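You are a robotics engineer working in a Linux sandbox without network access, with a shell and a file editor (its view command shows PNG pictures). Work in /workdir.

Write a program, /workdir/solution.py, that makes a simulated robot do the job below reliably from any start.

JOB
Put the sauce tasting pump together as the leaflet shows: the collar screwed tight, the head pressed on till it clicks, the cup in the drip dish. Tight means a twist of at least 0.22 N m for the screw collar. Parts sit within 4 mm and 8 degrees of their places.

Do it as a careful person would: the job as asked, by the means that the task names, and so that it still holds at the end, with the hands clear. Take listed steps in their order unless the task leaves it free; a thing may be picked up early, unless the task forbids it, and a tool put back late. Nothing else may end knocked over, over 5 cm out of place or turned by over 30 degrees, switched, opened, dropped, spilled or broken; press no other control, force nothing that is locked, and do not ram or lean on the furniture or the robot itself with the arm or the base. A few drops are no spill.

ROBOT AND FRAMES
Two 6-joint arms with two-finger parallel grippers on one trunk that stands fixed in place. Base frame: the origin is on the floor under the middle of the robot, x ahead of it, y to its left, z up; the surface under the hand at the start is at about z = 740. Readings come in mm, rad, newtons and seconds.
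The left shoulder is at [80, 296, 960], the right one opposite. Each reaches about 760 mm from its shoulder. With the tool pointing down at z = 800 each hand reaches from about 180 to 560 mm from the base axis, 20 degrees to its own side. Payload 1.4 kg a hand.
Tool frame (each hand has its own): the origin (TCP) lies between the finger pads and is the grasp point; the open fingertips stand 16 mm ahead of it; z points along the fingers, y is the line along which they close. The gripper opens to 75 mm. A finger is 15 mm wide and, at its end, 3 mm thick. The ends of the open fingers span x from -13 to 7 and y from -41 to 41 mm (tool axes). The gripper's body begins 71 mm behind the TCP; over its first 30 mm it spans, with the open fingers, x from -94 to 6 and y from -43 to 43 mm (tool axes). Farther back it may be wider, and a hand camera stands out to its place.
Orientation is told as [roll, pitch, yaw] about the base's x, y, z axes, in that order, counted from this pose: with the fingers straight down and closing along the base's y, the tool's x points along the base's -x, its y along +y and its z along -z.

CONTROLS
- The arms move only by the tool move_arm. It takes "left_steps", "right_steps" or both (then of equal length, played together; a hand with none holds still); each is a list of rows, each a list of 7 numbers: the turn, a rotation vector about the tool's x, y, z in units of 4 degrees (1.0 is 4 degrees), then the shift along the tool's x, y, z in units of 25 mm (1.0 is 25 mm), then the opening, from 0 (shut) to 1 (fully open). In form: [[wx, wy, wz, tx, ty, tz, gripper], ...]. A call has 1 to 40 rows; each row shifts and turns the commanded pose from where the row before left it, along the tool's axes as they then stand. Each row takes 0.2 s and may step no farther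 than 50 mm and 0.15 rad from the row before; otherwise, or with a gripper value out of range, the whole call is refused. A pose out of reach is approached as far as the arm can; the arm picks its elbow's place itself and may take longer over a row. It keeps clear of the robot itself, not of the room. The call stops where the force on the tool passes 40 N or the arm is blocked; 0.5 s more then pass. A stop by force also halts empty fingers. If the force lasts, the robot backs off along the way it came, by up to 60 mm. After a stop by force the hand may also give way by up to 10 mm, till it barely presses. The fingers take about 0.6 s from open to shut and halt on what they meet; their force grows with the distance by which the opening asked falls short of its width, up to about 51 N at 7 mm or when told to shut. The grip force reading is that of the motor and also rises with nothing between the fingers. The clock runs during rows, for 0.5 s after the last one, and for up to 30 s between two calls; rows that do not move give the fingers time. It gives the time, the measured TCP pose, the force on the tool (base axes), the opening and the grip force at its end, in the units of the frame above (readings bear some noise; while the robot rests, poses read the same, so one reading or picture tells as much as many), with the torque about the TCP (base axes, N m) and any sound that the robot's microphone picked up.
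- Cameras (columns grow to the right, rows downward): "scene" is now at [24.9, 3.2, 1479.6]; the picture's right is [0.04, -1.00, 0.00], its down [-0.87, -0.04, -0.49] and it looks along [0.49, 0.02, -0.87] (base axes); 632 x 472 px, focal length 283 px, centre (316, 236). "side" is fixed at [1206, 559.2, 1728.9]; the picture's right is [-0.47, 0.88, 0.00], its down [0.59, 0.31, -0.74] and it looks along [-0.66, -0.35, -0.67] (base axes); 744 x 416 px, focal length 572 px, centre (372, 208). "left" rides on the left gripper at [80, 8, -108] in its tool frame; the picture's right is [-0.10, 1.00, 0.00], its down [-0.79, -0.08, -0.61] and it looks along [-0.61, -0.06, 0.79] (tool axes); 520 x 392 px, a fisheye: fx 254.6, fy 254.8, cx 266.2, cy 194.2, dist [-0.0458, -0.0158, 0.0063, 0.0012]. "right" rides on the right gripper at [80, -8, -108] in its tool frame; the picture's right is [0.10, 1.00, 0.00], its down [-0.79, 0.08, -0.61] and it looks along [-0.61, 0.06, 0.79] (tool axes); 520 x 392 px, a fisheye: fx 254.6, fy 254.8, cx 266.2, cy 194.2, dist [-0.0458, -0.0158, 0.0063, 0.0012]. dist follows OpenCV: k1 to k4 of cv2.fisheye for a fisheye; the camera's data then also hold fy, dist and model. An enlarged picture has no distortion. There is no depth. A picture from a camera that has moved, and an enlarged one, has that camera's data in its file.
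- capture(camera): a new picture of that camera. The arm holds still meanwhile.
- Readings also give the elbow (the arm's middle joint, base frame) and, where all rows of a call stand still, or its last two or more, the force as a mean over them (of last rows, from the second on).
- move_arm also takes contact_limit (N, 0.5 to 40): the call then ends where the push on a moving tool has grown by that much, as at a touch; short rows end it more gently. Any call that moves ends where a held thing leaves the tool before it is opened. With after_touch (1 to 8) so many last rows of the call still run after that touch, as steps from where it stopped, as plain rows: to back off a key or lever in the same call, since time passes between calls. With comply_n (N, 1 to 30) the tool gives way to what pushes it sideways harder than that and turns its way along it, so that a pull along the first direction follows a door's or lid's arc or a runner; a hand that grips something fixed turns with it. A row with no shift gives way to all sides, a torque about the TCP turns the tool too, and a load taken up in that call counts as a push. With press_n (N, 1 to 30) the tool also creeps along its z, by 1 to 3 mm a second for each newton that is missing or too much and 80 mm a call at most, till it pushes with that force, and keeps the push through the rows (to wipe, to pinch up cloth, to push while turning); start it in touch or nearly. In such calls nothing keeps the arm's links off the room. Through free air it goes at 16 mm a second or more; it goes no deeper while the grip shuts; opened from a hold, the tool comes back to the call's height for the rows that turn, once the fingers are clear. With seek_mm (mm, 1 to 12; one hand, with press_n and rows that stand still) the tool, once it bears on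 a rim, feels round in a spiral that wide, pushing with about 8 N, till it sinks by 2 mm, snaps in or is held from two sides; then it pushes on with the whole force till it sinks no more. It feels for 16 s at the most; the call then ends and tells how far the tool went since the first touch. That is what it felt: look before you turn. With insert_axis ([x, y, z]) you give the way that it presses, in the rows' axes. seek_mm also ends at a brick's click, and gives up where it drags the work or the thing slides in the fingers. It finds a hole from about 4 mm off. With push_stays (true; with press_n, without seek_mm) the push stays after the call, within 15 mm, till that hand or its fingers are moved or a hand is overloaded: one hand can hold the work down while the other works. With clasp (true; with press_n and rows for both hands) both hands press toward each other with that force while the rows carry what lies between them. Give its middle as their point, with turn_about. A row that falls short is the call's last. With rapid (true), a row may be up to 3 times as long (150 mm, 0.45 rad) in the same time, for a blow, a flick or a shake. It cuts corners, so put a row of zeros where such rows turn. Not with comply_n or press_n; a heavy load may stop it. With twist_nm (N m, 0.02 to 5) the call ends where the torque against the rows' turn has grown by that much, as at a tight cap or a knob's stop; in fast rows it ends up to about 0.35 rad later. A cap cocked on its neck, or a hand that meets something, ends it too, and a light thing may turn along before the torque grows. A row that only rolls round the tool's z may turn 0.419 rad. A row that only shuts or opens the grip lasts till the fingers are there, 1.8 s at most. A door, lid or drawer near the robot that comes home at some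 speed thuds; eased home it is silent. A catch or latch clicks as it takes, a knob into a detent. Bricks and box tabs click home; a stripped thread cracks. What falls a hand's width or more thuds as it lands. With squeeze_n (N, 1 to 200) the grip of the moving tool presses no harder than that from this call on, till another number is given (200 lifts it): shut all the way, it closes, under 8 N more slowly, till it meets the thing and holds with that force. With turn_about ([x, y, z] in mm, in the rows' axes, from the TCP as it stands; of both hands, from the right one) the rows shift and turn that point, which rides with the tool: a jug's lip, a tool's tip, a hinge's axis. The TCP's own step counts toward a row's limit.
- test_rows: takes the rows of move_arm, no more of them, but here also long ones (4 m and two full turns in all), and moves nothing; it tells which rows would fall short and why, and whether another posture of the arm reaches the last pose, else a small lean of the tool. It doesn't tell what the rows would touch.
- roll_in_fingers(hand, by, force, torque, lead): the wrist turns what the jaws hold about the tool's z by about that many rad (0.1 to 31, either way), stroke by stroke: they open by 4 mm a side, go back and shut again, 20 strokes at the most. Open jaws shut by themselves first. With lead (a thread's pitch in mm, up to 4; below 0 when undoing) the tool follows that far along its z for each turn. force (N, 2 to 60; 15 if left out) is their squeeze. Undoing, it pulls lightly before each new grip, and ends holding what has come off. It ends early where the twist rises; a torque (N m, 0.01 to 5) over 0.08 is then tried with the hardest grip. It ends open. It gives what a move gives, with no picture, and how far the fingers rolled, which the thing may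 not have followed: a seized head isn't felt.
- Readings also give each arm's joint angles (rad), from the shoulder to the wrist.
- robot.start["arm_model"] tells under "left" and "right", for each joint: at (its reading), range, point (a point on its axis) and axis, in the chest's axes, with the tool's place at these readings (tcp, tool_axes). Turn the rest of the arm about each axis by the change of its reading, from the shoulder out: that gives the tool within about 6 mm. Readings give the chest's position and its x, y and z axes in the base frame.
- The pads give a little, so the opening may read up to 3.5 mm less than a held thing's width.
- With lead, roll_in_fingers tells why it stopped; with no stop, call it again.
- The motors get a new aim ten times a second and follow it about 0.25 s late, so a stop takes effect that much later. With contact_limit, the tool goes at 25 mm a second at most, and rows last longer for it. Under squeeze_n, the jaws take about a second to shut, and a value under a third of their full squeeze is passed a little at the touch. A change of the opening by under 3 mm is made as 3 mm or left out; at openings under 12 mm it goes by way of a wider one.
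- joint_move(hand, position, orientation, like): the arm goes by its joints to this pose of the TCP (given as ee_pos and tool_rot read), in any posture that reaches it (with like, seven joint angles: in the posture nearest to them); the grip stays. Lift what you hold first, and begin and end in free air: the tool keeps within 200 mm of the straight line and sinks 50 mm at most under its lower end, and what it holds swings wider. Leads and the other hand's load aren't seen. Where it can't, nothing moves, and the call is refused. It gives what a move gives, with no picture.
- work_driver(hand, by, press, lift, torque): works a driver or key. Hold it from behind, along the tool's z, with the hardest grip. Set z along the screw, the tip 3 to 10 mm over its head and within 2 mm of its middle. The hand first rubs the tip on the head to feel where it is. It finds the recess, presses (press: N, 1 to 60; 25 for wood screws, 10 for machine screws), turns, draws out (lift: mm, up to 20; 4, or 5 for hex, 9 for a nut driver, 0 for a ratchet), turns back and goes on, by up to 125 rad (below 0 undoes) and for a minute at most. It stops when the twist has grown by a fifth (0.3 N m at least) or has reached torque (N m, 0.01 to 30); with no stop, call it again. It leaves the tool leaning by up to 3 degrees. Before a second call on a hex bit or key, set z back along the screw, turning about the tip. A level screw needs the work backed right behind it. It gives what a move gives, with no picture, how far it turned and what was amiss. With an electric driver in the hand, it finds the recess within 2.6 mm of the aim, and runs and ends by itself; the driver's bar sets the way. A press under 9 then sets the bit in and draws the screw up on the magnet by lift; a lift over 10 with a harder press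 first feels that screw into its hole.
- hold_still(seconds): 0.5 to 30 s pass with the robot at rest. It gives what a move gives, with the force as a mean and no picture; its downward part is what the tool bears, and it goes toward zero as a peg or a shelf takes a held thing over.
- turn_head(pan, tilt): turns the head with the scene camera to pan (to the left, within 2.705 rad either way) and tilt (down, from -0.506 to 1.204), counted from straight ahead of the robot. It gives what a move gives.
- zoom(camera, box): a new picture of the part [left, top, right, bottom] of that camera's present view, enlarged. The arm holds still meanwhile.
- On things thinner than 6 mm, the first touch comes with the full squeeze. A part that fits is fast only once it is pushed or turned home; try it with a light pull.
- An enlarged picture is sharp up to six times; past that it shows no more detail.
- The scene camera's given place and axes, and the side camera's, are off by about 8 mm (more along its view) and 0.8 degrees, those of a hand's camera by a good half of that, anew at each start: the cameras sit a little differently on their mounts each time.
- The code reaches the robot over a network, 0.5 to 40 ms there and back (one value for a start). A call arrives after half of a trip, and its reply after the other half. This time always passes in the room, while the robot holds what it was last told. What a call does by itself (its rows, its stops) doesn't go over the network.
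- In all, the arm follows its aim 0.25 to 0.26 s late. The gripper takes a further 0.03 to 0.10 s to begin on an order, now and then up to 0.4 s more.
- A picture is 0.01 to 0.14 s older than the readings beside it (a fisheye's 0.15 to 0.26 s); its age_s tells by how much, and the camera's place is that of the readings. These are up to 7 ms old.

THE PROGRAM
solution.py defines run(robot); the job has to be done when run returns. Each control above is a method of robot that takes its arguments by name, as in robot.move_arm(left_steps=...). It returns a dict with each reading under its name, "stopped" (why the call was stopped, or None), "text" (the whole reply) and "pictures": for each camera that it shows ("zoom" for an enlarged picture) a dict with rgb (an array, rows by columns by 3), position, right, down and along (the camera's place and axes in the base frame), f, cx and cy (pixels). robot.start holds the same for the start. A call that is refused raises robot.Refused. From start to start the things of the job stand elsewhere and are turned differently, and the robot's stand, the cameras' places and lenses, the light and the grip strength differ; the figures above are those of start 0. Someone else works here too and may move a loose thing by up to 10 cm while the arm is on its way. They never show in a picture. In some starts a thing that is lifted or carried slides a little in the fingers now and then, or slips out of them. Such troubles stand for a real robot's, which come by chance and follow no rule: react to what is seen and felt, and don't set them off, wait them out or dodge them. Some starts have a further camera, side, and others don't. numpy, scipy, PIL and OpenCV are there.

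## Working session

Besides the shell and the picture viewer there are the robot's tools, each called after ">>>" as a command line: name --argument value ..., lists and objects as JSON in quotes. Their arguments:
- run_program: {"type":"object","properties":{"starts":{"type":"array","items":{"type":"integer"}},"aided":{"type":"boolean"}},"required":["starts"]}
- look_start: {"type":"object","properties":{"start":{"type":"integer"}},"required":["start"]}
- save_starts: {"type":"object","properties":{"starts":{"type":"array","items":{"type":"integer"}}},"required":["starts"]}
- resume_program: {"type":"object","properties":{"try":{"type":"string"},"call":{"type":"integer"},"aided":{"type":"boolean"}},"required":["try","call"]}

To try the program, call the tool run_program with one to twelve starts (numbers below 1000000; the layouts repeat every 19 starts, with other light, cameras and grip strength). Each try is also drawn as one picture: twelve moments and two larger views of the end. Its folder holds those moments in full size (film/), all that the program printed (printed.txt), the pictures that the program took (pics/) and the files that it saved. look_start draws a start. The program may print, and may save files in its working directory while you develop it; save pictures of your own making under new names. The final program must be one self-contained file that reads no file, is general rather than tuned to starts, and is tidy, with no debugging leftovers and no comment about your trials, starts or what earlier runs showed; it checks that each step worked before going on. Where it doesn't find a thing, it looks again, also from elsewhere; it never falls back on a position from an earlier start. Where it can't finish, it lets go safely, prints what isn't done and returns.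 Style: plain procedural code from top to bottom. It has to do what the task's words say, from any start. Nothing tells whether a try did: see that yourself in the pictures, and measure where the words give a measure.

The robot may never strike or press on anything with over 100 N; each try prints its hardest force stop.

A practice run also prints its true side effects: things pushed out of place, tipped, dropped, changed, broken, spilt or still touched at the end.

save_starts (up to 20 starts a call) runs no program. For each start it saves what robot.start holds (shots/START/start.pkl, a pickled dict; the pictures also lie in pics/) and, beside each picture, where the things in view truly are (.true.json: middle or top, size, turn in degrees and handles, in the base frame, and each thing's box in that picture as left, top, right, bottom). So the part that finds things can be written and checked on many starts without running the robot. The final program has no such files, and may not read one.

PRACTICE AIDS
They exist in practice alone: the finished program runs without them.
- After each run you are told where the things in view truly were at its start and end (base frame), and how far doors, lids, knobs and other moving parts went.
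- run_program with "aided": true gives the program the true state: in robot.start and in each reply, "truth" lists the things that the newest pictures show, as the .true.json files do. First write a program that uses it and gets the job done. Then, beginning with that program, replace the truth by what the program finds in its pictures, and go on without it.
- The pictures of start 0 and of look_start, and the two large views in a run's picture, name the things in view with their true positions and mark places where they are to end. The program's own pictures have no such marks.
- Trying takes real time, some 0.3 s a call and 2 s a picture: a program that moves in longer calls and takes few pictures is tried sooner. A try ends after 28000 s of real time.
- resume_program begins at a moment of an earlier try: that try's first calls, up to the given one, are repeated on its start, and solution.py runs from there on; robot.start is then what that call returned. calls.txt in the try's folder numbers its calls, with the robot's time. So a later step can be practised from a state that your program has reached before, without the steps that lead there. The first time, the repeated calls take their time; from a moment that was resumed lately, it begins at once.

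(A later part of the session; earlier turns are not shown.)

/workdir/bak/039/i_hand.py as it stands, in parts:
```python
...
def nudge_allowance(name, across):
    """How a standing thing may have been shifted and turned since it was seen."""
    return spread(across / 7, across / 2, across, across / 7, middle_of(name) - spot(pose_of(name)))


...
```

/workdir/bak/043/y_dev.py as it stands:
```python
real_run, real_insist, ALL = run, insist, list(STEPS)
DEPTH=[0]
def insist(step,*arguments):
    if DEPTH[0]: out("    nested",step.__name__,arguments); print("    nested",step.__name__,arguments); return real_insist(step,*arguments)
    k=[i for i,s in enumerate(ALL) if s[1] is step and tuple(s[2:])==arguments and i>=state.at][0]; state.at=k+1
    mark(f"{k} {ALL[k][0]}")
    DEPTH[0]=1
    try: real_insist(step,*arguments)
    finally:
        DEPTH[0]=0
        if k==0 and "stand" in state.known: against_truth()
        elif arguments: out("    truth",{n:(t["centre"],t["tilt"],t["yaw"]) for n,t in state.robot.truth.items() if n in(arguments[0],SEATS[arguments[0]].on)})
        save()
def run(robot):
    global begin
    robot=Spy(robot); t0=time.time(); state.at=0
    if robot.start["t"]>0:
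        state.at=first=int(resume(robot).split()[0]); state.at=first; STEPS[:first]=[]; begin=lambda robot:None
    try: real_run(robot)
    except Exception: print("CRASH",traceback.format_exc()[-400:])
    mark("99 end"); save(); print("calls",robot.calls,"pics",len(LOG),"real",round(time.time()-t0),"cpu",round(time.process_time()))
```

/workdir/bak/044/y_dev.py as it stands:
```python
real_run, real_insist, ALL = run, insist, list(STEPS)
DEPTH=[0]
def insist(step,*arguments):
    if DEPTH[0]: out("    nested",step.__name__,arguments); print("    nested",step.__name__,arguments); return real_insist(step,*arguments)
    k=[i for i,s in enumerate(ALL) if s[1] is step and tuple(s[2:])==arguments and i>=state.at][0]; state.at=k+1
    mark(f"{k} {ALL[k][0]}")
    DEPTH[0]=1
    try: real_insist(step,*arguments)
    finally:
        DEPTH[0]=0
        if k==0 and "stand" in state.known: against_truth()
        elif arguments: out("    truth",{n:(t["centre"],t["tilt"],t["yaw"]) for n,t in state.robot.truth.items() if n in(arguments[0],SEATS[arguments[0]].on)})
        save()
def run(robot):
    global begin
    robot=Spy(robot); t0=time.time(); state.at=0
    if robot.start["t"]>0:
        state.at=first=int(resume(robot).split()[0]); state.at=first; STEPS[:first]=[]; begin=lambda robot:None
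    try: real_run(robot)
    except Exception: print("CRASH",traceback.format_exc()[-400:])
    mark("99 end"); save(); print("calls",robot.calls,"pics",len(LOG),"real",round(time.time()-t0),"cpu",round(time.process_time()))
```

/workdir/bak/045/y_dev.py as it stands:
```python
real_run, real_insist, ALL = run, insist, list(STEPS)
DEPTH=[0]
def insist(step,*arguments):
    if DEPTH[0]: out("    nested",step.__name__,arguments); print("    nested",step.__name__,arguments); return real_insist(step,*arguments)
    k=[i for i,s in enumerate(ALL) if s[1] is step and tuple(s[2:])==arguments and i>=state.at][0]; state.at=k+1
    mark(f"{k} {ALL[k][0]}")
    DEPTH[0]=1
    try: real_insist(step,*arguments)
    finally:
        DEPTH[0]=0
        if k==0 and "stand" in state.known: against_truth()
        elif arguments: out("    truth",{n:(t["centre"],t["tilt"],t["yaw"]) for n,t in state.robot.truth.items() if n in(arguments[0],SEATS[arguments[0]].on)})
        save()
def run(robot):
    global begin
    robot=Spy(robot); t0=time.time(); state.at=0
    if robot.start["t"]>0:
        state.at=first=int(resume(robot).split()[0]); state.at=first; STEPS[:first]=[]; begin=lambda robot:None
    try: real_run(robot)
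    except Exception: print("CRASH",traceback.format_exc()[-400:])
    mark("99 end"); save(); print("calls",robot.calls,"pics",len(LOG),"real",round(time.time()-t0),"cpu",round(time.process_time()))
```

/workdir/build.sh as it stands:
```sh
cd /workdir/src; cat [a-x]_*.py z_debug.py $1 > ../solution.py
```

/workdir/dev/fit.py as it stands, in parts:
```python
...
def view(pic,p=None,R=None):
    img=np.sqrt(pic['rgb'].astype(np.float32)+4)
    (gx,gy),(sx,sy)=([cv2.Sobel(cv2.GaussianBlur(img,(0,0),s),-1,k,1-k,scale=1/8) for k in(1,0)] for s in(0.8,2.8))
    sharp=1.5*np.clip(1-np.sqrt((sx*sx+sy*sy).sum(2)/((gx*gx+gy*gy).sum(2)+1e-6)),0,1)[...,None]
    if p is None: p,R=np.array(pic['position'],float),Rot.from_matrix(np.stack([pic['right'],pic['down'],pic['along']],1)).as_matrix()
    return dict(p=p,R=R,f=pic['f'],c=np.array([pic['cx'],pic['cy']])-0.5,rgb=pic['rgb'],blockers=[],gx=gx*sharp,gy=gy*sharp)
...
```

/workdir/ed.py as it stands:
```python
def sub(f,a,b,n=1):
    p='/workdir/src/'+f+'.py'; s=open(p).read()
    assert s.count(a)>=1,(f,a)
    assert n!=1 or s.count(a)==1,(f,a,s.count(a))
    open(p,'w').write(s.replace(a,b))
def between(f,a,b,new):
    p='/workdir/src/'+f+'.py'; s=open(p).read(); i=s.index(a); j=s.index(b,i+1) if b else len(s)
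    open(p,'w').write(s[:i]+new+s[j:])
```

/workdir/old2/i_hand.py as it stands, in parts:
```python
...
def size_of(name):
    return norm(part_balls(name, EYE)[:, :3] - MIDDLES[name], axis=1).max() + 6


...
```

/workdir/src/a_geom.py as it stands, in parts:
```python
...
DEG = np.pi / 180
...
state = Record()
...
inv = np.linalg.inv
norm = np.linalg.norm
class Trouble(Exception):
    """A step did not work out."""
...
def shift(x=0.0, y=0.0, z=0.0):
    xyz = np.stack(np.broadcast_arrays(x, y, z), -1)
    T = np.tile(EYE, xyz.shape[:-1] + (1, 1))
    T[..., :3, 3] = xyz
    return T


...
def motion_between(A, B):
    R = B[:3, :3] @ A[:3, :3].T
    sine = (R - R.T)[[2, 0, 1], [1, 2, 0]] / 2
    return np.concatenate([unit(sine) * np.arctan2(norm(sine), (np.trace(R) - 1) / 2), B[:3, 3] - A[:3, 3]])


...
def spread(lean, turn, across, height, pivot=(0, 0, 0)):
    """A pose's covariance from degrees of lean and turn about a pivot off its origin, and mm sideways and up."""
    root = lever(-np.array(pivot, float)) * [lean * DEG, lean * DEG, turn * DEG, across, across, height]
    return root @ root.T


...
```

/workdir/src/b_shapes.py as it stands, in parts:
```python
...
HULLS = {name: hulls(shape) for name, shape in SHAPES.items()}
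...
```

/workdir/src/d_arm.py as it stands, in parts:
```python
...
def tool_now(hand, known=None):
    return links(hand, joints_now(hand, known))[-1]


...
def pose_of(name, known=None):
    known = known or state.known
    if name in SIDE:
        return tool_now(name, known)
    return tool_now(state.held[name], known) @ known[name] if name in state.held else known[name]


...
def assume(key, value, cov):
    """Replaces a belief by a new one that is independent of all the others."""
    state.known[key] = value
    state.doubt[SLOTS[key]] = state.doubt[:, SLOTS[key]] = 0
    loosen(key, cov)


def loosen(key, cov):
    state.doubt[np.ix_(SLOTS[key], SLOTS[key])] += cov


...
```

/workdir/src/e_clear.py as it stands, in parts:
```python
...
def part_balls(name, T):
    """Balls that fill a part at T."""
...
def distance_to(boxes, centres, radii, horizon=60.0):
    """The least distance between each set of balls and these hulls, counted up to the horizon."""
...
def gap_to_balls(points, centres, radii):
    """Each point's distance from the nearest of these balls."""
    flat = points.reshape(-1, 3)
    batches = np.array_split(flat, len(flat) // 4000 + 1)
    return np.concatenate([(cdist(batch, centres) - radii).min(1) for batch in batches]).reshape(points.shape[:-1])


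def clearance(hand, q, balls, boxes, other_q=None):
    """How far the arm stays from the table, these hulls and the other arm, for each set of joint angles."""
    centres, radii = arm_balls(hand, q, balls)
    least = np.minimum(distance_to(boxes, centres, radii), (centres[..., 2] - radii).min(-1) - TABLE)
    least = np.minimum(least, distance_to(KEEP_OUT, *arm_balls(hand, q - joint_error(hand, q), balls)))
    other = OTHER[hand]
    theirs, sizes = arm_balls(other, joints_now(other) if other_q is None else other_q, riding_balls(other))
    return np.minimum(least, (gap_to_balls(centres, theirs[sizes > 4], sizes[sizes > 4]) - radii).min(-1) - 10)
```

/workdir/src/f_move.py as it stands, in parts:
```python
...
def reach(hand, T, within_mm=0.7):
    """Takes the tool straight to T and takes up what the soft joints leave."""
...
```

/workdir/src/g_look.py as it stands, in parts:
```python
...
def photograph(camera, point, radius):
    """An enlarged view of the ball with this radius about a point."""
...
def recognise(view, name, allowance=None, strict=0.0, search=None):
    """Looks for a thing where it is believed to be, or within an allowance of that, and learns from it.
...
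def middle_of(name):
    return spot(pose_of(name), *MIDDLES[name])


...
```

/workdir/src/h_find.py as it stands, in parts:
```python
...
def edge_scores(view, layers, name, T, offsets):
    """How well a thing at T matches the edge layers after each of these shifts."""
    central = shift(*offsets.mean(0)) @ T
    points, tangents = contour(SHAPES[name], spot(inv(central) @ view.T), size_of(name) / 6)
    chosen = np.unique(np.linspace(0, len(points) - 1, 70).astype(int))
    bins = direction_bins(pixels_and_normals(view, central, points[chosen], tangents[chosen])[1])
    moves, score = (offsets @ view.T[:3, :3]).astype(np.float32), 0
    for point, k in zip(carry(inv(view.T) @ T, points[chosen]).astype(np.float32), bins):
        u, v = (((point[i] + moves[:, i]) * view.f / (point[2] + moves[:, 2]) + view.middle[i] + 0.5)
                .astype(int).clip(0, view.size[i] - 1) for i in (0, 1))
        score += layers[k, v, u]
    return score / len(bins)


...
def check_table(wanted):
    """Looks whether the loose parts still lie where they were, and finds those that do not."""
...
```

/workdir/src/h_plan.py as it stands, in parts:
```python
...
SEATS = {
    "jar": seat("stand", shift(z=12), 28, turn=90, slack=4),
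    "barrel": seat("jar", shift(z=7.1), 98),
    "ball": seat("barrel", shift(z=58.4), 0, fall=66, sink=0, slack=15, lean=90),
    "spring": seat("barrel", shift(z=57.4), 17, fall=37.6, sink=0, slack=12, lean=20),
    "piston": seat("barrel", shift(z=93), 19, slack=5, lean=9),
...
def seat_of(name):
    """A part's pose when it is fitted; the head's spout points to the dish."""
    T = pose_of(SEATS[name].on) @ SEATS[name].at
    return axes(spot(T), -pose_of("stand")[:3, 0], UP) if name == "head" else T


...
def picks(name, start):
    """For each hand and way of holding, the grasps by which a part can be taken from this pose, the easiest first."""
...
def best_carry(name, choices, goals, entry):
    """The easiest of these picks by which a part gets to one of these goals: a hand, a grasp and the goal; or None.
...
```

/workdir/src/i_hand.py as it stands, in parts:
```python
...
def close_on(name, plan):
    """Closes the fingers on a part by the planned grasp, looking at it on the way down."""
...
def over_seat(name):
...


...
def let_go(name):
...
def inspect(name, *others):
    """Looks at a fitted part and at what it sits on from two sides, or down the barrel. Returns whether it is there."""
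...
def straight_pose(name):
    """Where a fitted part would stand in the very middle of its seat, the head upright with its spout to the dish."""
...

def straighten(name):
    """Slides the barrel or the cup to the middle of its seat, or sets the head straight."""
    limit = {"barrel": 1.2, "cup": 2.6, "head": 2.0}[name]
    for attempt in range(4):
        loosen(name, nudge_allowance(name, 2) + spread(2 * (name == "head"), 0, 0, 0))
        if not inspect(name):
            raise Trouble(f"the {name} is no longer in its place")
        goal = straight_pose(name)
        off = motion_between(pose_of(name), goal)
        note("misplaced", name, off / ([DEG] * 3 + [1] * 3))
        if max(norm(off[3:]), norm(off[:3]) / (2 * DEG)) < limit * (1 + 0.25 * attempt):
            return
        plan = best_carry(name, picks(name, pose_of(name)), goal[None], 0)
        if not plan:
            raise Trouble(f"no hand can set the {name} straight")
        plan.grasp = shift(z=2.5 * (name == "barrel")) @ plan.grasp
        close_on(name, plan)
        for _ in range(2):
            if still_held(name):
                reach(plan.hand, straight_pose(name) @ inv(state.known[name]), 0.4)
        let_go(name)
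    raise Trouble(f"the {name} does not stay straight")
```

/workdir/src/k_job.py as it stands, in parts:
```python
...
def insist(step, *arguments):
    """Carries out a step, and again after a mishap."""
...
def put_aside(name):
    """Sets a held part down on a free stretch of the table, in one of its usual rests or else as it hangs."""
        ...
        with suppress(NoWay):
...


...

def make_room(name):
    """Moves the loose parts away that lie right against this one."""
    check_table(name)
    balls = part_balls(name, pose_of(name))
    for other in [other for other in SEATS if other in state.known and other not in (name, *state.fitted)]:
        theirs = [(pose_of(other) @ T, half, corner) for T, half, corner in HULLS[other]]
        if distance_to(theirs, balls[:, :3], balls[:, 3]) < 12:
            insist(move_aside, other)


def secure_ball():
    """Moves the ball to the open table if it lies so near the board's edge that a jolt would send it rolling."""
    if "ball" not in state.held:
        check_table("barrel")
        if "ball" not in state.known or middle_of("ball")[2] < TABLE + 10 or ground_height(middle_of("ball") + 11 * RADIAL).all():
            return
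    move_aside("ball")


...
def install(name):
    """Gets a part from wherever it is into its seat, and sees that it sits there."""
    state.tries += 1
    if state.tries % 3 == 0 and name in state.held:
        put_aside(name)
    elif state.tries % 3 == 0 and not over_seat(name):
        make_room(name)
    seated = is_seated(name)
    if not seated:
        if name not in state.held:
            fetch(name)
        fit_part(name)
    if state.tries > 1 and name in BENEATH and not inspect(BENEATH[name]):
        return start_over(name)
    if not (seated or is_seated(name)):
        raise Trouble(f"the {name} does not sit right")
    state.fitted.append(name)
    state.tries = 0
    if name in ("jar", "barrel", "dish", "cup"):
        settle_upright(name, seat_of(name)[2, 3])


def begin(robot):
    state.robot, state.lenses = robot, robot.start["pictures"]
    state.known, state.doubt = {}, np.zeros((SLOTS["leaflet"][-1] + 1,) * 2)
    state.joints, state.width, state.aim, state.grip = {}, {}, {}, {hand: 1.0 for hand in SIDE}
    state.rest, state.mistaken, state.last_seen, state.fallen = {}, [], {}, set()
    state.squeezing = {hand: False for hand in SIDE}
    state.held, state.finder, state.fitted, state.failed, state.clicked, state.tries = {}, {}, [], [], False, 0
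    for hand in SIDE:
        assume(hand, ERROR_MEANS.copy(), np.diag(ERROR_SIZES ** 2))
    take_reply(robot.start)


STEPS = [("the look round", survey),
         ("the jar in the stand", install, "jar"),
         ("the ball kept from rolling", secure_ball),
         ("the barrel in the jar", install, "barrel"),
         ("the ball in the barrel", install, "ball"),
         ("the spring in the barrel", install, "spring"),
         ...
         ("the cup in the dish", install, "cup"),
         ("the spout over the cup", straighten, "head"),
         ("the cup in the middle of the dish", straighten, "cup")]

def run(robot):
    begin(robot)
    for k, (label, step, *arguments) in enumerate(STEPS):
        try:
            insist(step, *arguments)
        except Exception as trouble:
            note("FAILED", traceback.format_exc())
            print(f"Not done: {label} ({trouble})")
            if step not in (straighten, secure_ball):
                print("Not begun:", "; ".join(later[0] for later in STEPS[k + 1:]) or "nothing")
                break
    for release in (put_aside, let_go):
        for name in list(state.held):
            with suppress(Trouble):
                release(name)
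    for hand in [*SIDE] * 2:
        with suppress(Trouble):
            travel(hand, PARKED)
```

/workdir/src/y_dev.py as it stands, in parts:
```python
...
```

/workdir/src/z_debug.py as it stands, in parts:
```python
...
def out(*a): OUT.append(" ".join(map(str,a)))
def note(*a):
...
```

```bash
cd /workdir; python - <<'E'
from ed import *
sub('e_clear','''    return np.minimum(least, (gap_to_balls(centres, theirs[sizes > 4], sizes[sizes > 4]) - radii).min(-1) - 10)''',
'''    berths = sizes + np.where(sizes > 40, 25, 10)
    return np.minimum(least, (gap_to_balls(centres, theirs[sizes > 4], berths[sizes > 4]) - radii).min(-1))''')
sub('h_find','''        u, v = (((point[i] + moves[:, i]) * view.f / (point[2] + moves[:, 2]) + view.middle[i] + 0.5)
''','''        u, v = (((point[i] + moves[:, i]) * view.f / np.maximum(point[2] + moves[:, 2], 1) + view.middle[i] + 0.5)
''')
src=open('src/i_hand.py').read()
i=src.index('def straighten(name):')
src=src[:i]+'''def straighten(name):
    """Slides the barrel or the cup to the middle of its seat, or sets the head straight. Returns whether it had to."""
    limit = {"barrel": 1.2, "cup": 2.6, "head": 2.0}[name]
    for attempt in range(4):
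        loosen(name, nudge_allowance(name, 2) + spread(2 * (name == "head"), 0, 0, 0))
        if not inspect(name):
            assume(name, seat_of(name), spread(3, 3, 3, 2))
            raise Trouble(f"the {name} is no longer in its place")
        goal = straight_pose(name)
        off = motion_between(pose_of(name), goal)
        note("misplaced", name, off / ([DEG] * 3 + [1] * 3))
        if max(norm(off[3:]), norm(off[:3]) / (2 * DEG)) < limit * (1 + 0.25 * attempt):
            return attempt > 0
        plan = best_carry(name, picks(name, pose_of(name)), goal[None], 0)
        if not plan:
            raise Trouble(f"no hand can set the {name} straight")
        state.failed.append((name, plan.hand, pose_of(name) @ plan.grasp))
        plan.grasp = shift(z=2.5 * (name == "barrel")) @ plan.grasp
        close_on(name, plan)
        for _ in range(2):
            recognise(photograph(plan.hand, middle_of(name), size_of(name) + 22), name, strict=0.1)
            reach(plan.hand, shift(*0.12 * off[3:]) @ straight_pose(name) @ inv(state.known[name]), 0.4)
        let_go(name)
    raise Trouble(f"the {name} does not stay straight")
'''
open('src/i_hand.py','w').write(src)
between('k_job','def make_room','def secure_ball','''def make_room(name):
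    """After several failures: puts a part down, and moves what may have been in its way."""
    if name in state.held:
        put_aside(name)
    if over_seat(name):
        return
    if name == "collar":
        with suppress(GivenUp):
            insist(straighten, "barrel")
    check_table(name)
    balls = part_balls(name, pose_of(name))
    for other in [other for other in SEATS if other in state.known and other not in (name, *state.fitted)]:
        theirs = [(pose_of(other) @ T, half, corner) for T, half, corner in HULLS[other]]
        if distance_to(theirs, balls[:, :3], balls[:, 3]) < 12:
            insist(move_aside, other)


''')
sub('k_job','''    if state.tries % 3 == 0 and name in state.held:
        put_aside(name)
    elif state.tries % 3 == 0 and not over_seat(name):
        make_room(name)
''','''    if state.tries % 3 == 0:
        make_room(name)
''')
sub('k_job','''def begin(robot):''','''def line_up_spout():
    """Sets the head and the cup straight till the cup is seen to need no more of it."""
    for _ in range(3):
        straighten("head")
        if not straighten("cup"):
            break


def begin(robot):''')
sub('k_job','''         ("the spout over the cup", straighten, "head"),
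         ("the cup in the middle of the dish", straighten, "cup")]''','''         ("the spout over the cup", line_up_spout)]''')
sub('k_job','if step not in (straighten, secure_ball):','if step in (survey, install, screw_collar):')
E
sed -n '/^def make_room/,$p' src/k_job.py
```

```text
def make_room(name):
    """After several failures: puts a part down, and moves what may have been in its way."""
    if name in state.held:
        put_aside(name)
    if over_seat(name):
        return
    if name == "collar":
        with suppress(GivenUp):
            insist(straighten, "barrel")
    check_table(name)
    balls = part_balls(name, pose_of(name))
    for other in [other for other in SEATS if other in state.known and other not in (name, *state.fitted)]:
        theirs = [(pose_of(other) @ T, half, corner) for T, half, corner in HULLS[other]]
        if distance_to(theirs, balls[:, :3], balls[:, 3]) < 12:
            insist(move_aside, other)


def secure_ball():
    """Moves the ball to the open table if it lies so near the board's edge that a jolt would send it rolling."""
    if "ball" not in state.held:
        check_table("barrel")
        if "ball" not in state.known or middle_of("ball")[2] < TABLE + 10 or ground_height(middle_of("ball") + 11 * RADIAL).all():
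            return
    move_aside("ball")


def start_over(name):
    """Finds the part that has gone from beneath this one, and fits both again."""
    beneath, state.tries = BENEATH[name], 0
    forget(beneath)
    state.fitted.remove(beneath)
    state.fallen.add(beneath)
    for step, part in ((check_table, beneath), (move_aside, name), (install, beneath), (install, name)):
        insist(step, part)


def install(name):
    """Gets a part from wherever it is into its seat, and sees that it sits there."""
    state.tries += 1
    if state.tries % 3 == 0:
        make_room(name)
    seated = is_seated(name)
    if not seated:
        if name not in state.held:
            fetch(name)
        fit_part(name)
    if state.tries > 1 and name in BENEATH and not inspect(BENEATH[name]):
        return start_over(name)
    if not (seated or is_seated(name)):
        raise Trouble(f"the {name} does not sit right")
    state.fitted.append(name)
    state.tries = 0
    if name in ("jar", "barrel", "dish", "cup"):
        settle_upright(name, seat_of(name)[2, 3])


def line_up_spout():
    """Sets the head and the cup straight till the cup is seen to need no more of it."""
    for _ in range(3):
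        straighten("head")
        if not straighten("cup"):
            break


def begin(robot):
    state.robot, state.lenses = robot, robot.start["pictures"]
    state.known, state.doubt = {}, np.zeros((SLOTS["leaflet"][-1] + 1,) * 2)
    state.joints, state.width, state.aim, state.grip = {}, {}, {}, {hand: 1.0 for hand in SIDE}
    state.rest, state.mistaken, state.last_seen, state.fallen = {}, [], {}, set()
    state.squeezing = {hand: False for hand in SIDE}
    state.held, state.finder, state.fitted, state.failed, state.clicked, state.tries = {}, {}, [], [], False, 0
    for hand in SIDE:
        assume(hand, ERROR_MEANS.copy(), np.diag(ERROR_SIZES ** 2))
    take_reply(robot.start)


STEPS = [("the look round", survey),
         ("the jar in the stand", install, "jar"),
         ("the ball kept from rolling", secure_ball),
         ("the barrel in the jar", install, "barrel"),
         ("the ball in the barrel", install, "ball"),
         ("the spring in the barrel", install, "spring"),
         ("the piston in the barrel", install, "piston"),
         ("the barrel in the middle of the jar", straighten, "barrel"),
         ("the collar on the jar", install, "collar"),
         ("the collar screwed tight", screw_collar),
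         ("the head clicked on", install, "head"),
         ("the head upright", straighten, "head"),
         ("the dish in its frame", install, "dish"),
         ("the cup in the dish", install, "cup"),
         ("the spout over the cup", line_up_spout)]


def run(robot):
    begin(robot)
    for k, (label, step, *arguments) in enumerate(STEPS):
        try:
            insist(step, *arguments)
        except Exception as trouble:
            note("FAILED", traceback.format_exc())
            print(f"Not done: {label} ({trouble})")
            if step in (survey, install, screw_collar):
                print("Not begun:", "; ".join(later[0] for later in STEPS[k + 1:]) or "nothing")
                break
    for release in (put_aside, let_go):
        for name in list(state.held):
            with suppress(Trouble):
                release(name)
    for hand in [*SIDE] * 2:
        with suppress(Trouble):
            travel(hand, PARKED)
```

```bash
cd /workdir; python - <<'E'
from ed import *
sub('i_hand','''        state.failed.append((name, plan.hand, pose_of(name) @ plan.grasp))
        plan.grasp = shift(z=2.5''','''        plan.grasp = shift(z=2.5''')
sub('i_hand','''        for _ in range(2):
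            recognise(photograph(plan.hand, middle_of(name), size_of(name) + 22), name, strict=0.1)
            reach(plan.hand, shift(*0.12 * off[3:]) @ straight_pose(name) @ inv(state.known[name]), 0.4)
''','''        for lift in (2, -1):
            recognise(photograph(plan.hand, middle_of(name), size_of(name) + 22), name, strict=0.1)
            reach(plan.hand, shift(z=lift * (name != "head")) @ straight_pose(name) @ inv(state.known[name]), 0.4)
''')
E
cat > src/y_str.py <<'E'
def bar_test(name):
    for k in range(4):
        straighten(name)
        plan = best_carry(name, picks(name, pose_of(name)), pose_of(name)[None], 0)
        plan.grasp = shift(z=2.5) @ plan.grasp
        close_on(name, plan); reach(plan.hand, shift(4.5,2*(-1)**k,2)@tool_now(plan.hand)); let_go(name); out("misplaced on purpose")
STEPS[7]=("t",bar_test,"barrel"); STEPS[8:]=[]
E
sh build.sh "y_str.py y_dev.py"
```

```text
(no output)
```

>>> resume_program --try "052_start23" --call 686

```text
start 23: the program ran to its end; ended at 1252 s after 580 calls; force stops 0; side effects: none; picture: runs/054_start23/film.png
truly, at the start (base frame, mm): square pump jar middle [392.0, -282.0, 792.0], turned -96.0 degrees; pump barrel middle [456.0, 363.0, 753.0], turned -52.0 degrees; valve ball middle [312.0, 212.0, 754.0], turned -180.0 degrees; pump spring middle [299.0, -50.0, 758.0], turned -125.0 degrees; pump piston middle [351.0, 282.0, 773.0], turned -75.0 degrees; drip dish middle [533.0, -527.0, 748.0], turned -105.0 degrees; tasting cup middle [392.0, -476.0, 758.0], turned 7.0 degrees; screw collar middle [304.0, -111.0, 754.0], turned -90.0 degrees; pump head middle [343.0, 96.0, 764.0], turned 63.0 degrees; drying board middle [385.0, 123.0, 767.0], turned -91.0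 degrees; pump stand middle [458.0, -100.0, 760.0], turned -90.0 degrees; pump leaflet middle [662.0, 113.0, 873.0], turned -91.0 degrees
truly, at the end (base frame, mm): square pump jar middle [491.0, -99.0, 802.0], turned 180.0 degrees; pump barrel middle [494.0, -100.0, 813.0], turned 170.0 degrees; valve ball middle [494.0, -100.0, 815.0], turned -154.0 degrees; pump spring middle [494.0, -100.0, 832.0], turned 151.0 degrees; pump piston middle [494.0, -100.0, 883.0], turned -64.0 degrees; drip dish middle [533.0, -527.0, 748.0], turned -105.0 degrees; tasting cup middle [392.0, -476.0, 758.0], turned 7.0 degrees; screw collar middle [304.0, -111.0, 754.0], turned -90.0 degrees; pump head middle [343.0, 96.0, 764.0], turned 63.0 degrees
calls 1266 pics 73 real 279 cpu 30
```

>>> resume_program --try "052_start49" --call 713

```text
start 49: the program ran to its end; ended at 1705 s after 995 calls; force stops 0; side effects: none; picture: runs/055_start49/film.png
truly, at the start (base frame, mm): square pump jar middle [579.0, -314.0, 792.0], turned 1.0 degrees; pump barrel middle [398.0, 317.0, 761.0], turned 52.0 degrees; pump spring middle [285.0, 79.0, 758.0], turned -24.0 degrees; pump piston middle [441.0, 171.0, 781.0], turned 131.0 degrees; drip dish middle [339.0, -183.0, 748.0], turned -151.0 degrees; tasting cup middle [336.0, -89.0, 758.0], turned -100.0 degrees; screw collar middle [597.0, -147.0, 754.0], turned -13.0 degrees; pump head middle [380.0, 456.0, 756.0], turned 106.0 degrees; drying board middle [415.0, 224.0, 767.0], turned -91.0 degrees; pump stand middle [458.0, 0.0, 760.0], turned -90.0 degrees; pump leaflet middle [664.0, 240.0, 873.0], turned -90.0 degrees
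truly, at the end (base frame, mm): square pump jar middle [491.0, 1.0, 802.0], turned 0.0 degrees; pump barrel middle [493.0, 0.0, 813.0], turned 69.0 degrees; pump spring middle [494.0, 0.0, 832.0], turned 39.0 degrees; pump piston middle [493.0, 0.0, 883.0], turned 108.0 degrees; drip dish middle [339.0, -183.0, 748.0], turned -151.0 degrees; tasting cup middle [336.0, -89.0, 758.0], turned -100.0 degrees; screw collar middle [597.0, -147.0, 754.0], turned -13.0 degrees; pump head middle [380.0, 456.0, 756.0], turned 106.0 degrees; drying board middle [415.0, 224.0, 767.0], turned -91.0 degrees
    935 TROUBLE the barrel is not where it was
    1149 TROUBLE the barrel is not where it was
    1174 TROUBLE the barrel is not where it was
calls 1708 pics 141 real 517 cpu 51
```

```bash
cd /workdir; grep -E "misplaced|TROUBLE" runs/054_start23/out.txt runs/055_start49/out.txt | cut -c1-130
```

```text
runs/054_start23/out.txt:    misplaced barrel [ 0.    0.    0.   -4.74 -0.7   0.  ]
runs/054_start23/out.txt:    misplaced barrel [ 0.    0.    0.   -0.59  0.01  0.  ]
runs/054_start23/out.txt:misplaced on purpose
runs/054_start23/out.txt:    misplaced barrel [ 0.    0.    0.   -4.07 -1.61  0.  ]
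runs/054_start23/out.txt:    misplaced barrel [ 0.    0.    0.   -1.53 -0.06  0.  ]
runs/054_start23/out.txt:    misplaced barrel [ 0.    0.    0.   -0.67 -0.27  0.  ]
runs/054_start23/out.txt:misplaced on purpose
runs/054_start23/out.txt:    misplaced barrel [ 0.    0.    0.   -4.03  2.16  0.  ]
runs/054_start23/out.txt:    misplaced barrel [ 0.    0.    0.   -0.12 -0.37  0.  ]
runs/054_start23/out.txt:misplaced on purpose
runs/054_start23/out.txt:    misplaced barrel [ 0.    0.    0.   -4.2  -2.02  0.  ]
runs/054_start23/out.txt:    misplaced barrel [ 0.    0.    0.    0.39 -0.52  0.  ]
runs/054_start23/out.txt:misplaced on purpose
runs/055_start49/out.txt:    misplaced barrel [ 0.    0.    0.   -4.28  1.42  0.  ]
runs/055_start49/out.txt:    misplaced barrel [ 0.    0.    0.   -0.36 -0.65  0.  ]
runs/055_start49/out.txt:misplaced on purpose
runs/055_start49/out.txt:    misplaced barrel [ 0.    0.    0.   -3.91 -2.92  0.  ]
runs/055_start49/out.txt:    misplaced barrel [ 0.    0.    0.    0.08 -0.59  0.  ]
runs/055_start49/out.txt:    TROUBLE the barrel is not where it was
runs/055_start49/out.txt:    misplaced barrel [ 0.    0.    0.    0.07 -0.92  0.  ]
runs/055_start49/out.txt:misplaced on purpose
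runs/055_start49/out.txt:    misplaced barrel [ 0.    0.    0.   -4.67 -1.27  0.  ]
runs/055_start49/out.txt:    misplaced barrel [ 0.    0.    0.   -1.21 -2.62  0.  ]
runs/055_start49/out.txt:    misplaced barrel [ 0.    0.    0.   -0.32 -1.23  0.  ]
runs/055_start49/out.txt:    TROUBLE the barrel is not where it was
runs/055_start49/out.txt:    misplaced barrel [ 0.    0.    0.   -0.25 -1.09  0.  ]
runs/055_start49/out.txt:    TROUBLE the barrel is not where it was
runs/055_start49/out.txt:    misplaced barrel [ 0.    0.    0.   -0.27 -1.15  0.  ]
runs/055_start49/out.txt:misplaced on purpose
runs/055_start49/out.txt:    misplaced barrel [ 0.    0.    0.   -3.89 -3.26  0.  ]
runs/055_start49/out.txt:    misplaced barrel [ 0.    0.    0.    0.16 -1.01  0.  ]
runs/055_start49/out.txt:misplaced on purpose
runs/055_start49/out.txt:    misplaced barrel [ 0.    0.    0.   -4.55  0.81  0.  ]
runs/055_start49/out.txt:    misplaced barrel [ 0.    0.    0.   -0.31 -2.09  0.  ]
runs/055_start49/out.txt:    misplaced barrel [ 0.    0.    0.   -1.34 -3.48  0.  ]
runs/055_start49/out.txt:    misplaced barrel [ 0.    0.    0.   -0.04 -2.09  0.  ]
runs/055_start49/out.txt:misplaced on purpose
runs/055_start49/out.txt:    misplaced barrel [ 0.    0.    0.   -3.31 -3.75  0.  ]
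runs/055_start49/out.txt:    misplaced barrel [ 0.    0.    0.    0.33 -0.93  0.  ]
runs/055_start49/out.txt:misplaced on purpose
```

```bash
cd /workdir; ls; ls bak | tail -3; cat build.sh final.sh; wc -l src/*.py
```

```text
bak
build.sh
cal.pkl
cal2.pkl
cal3.pkl
cal4.pkl
cal5.pkl
cmp.sh
dev
ed.py
final.sh
m.png
m2.png
m3.png
m_barrel.png
m_head.png
mont.py
off.py
old1
old2
parts4.pkl
parts5.pkl
parts6.pkl
pics
runs
shots
shp.py
solution.py
src
start0
sum.sh
t.py
truth19.json
043
044
045
cd /workdir/src; cat [a-x]_*.py z_debug.py $1 > ../solution.py
cd /workdir; python - <<'P'
import glob,re,ast
parts=[open(f).read().strip("\n") for f in sorted(glob.glob("src/[a-x]_*.py"))]
lines=[l for l in "\n\n\n".join(parts).split("\n") if not re.match(r"\s*(note\(|report\(|TRACE\.)",l)]
text="\n".join(lines)+"\n"
ast.parse(text)
for w in ("note(","report(","TRACE","traceback"): assert w not in text,w
open("solution.py","w").write(text)
print(len(lines),"lines; longest",max(map(len,lines)))
P
python -m pyflakes solution.py 2>/dev/null
   249 src/a_geom.py
    55 src/b_shapes.py
   193 src/c_vision.py
   181 src/d_arm.py
    96 src/e_clear.py
   195 src/f_move.py
   127 src/g_look.py
   319 src/h_find.py
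   201 src/h_plan.py
   333 src/i_hand.py
    89 src/j_screw.py
   173 src/k_job.py
     1 src/y_all.py
    34 src/y_cup.py
    21 src/y_dev.py
    16 src/y_dev2.py
    24 src/y_drop.py
    43 src/y_dropcup.py
    13 src/y_grip.py
     7 src/y_lose.py
    20 src/y_probe.py
     7 src/y_str.py
    11 src/y_survey.py
    21 src/y_tip.py
     5 src/y_trace.py
    73 src/z_debug.py
  2507 total
```

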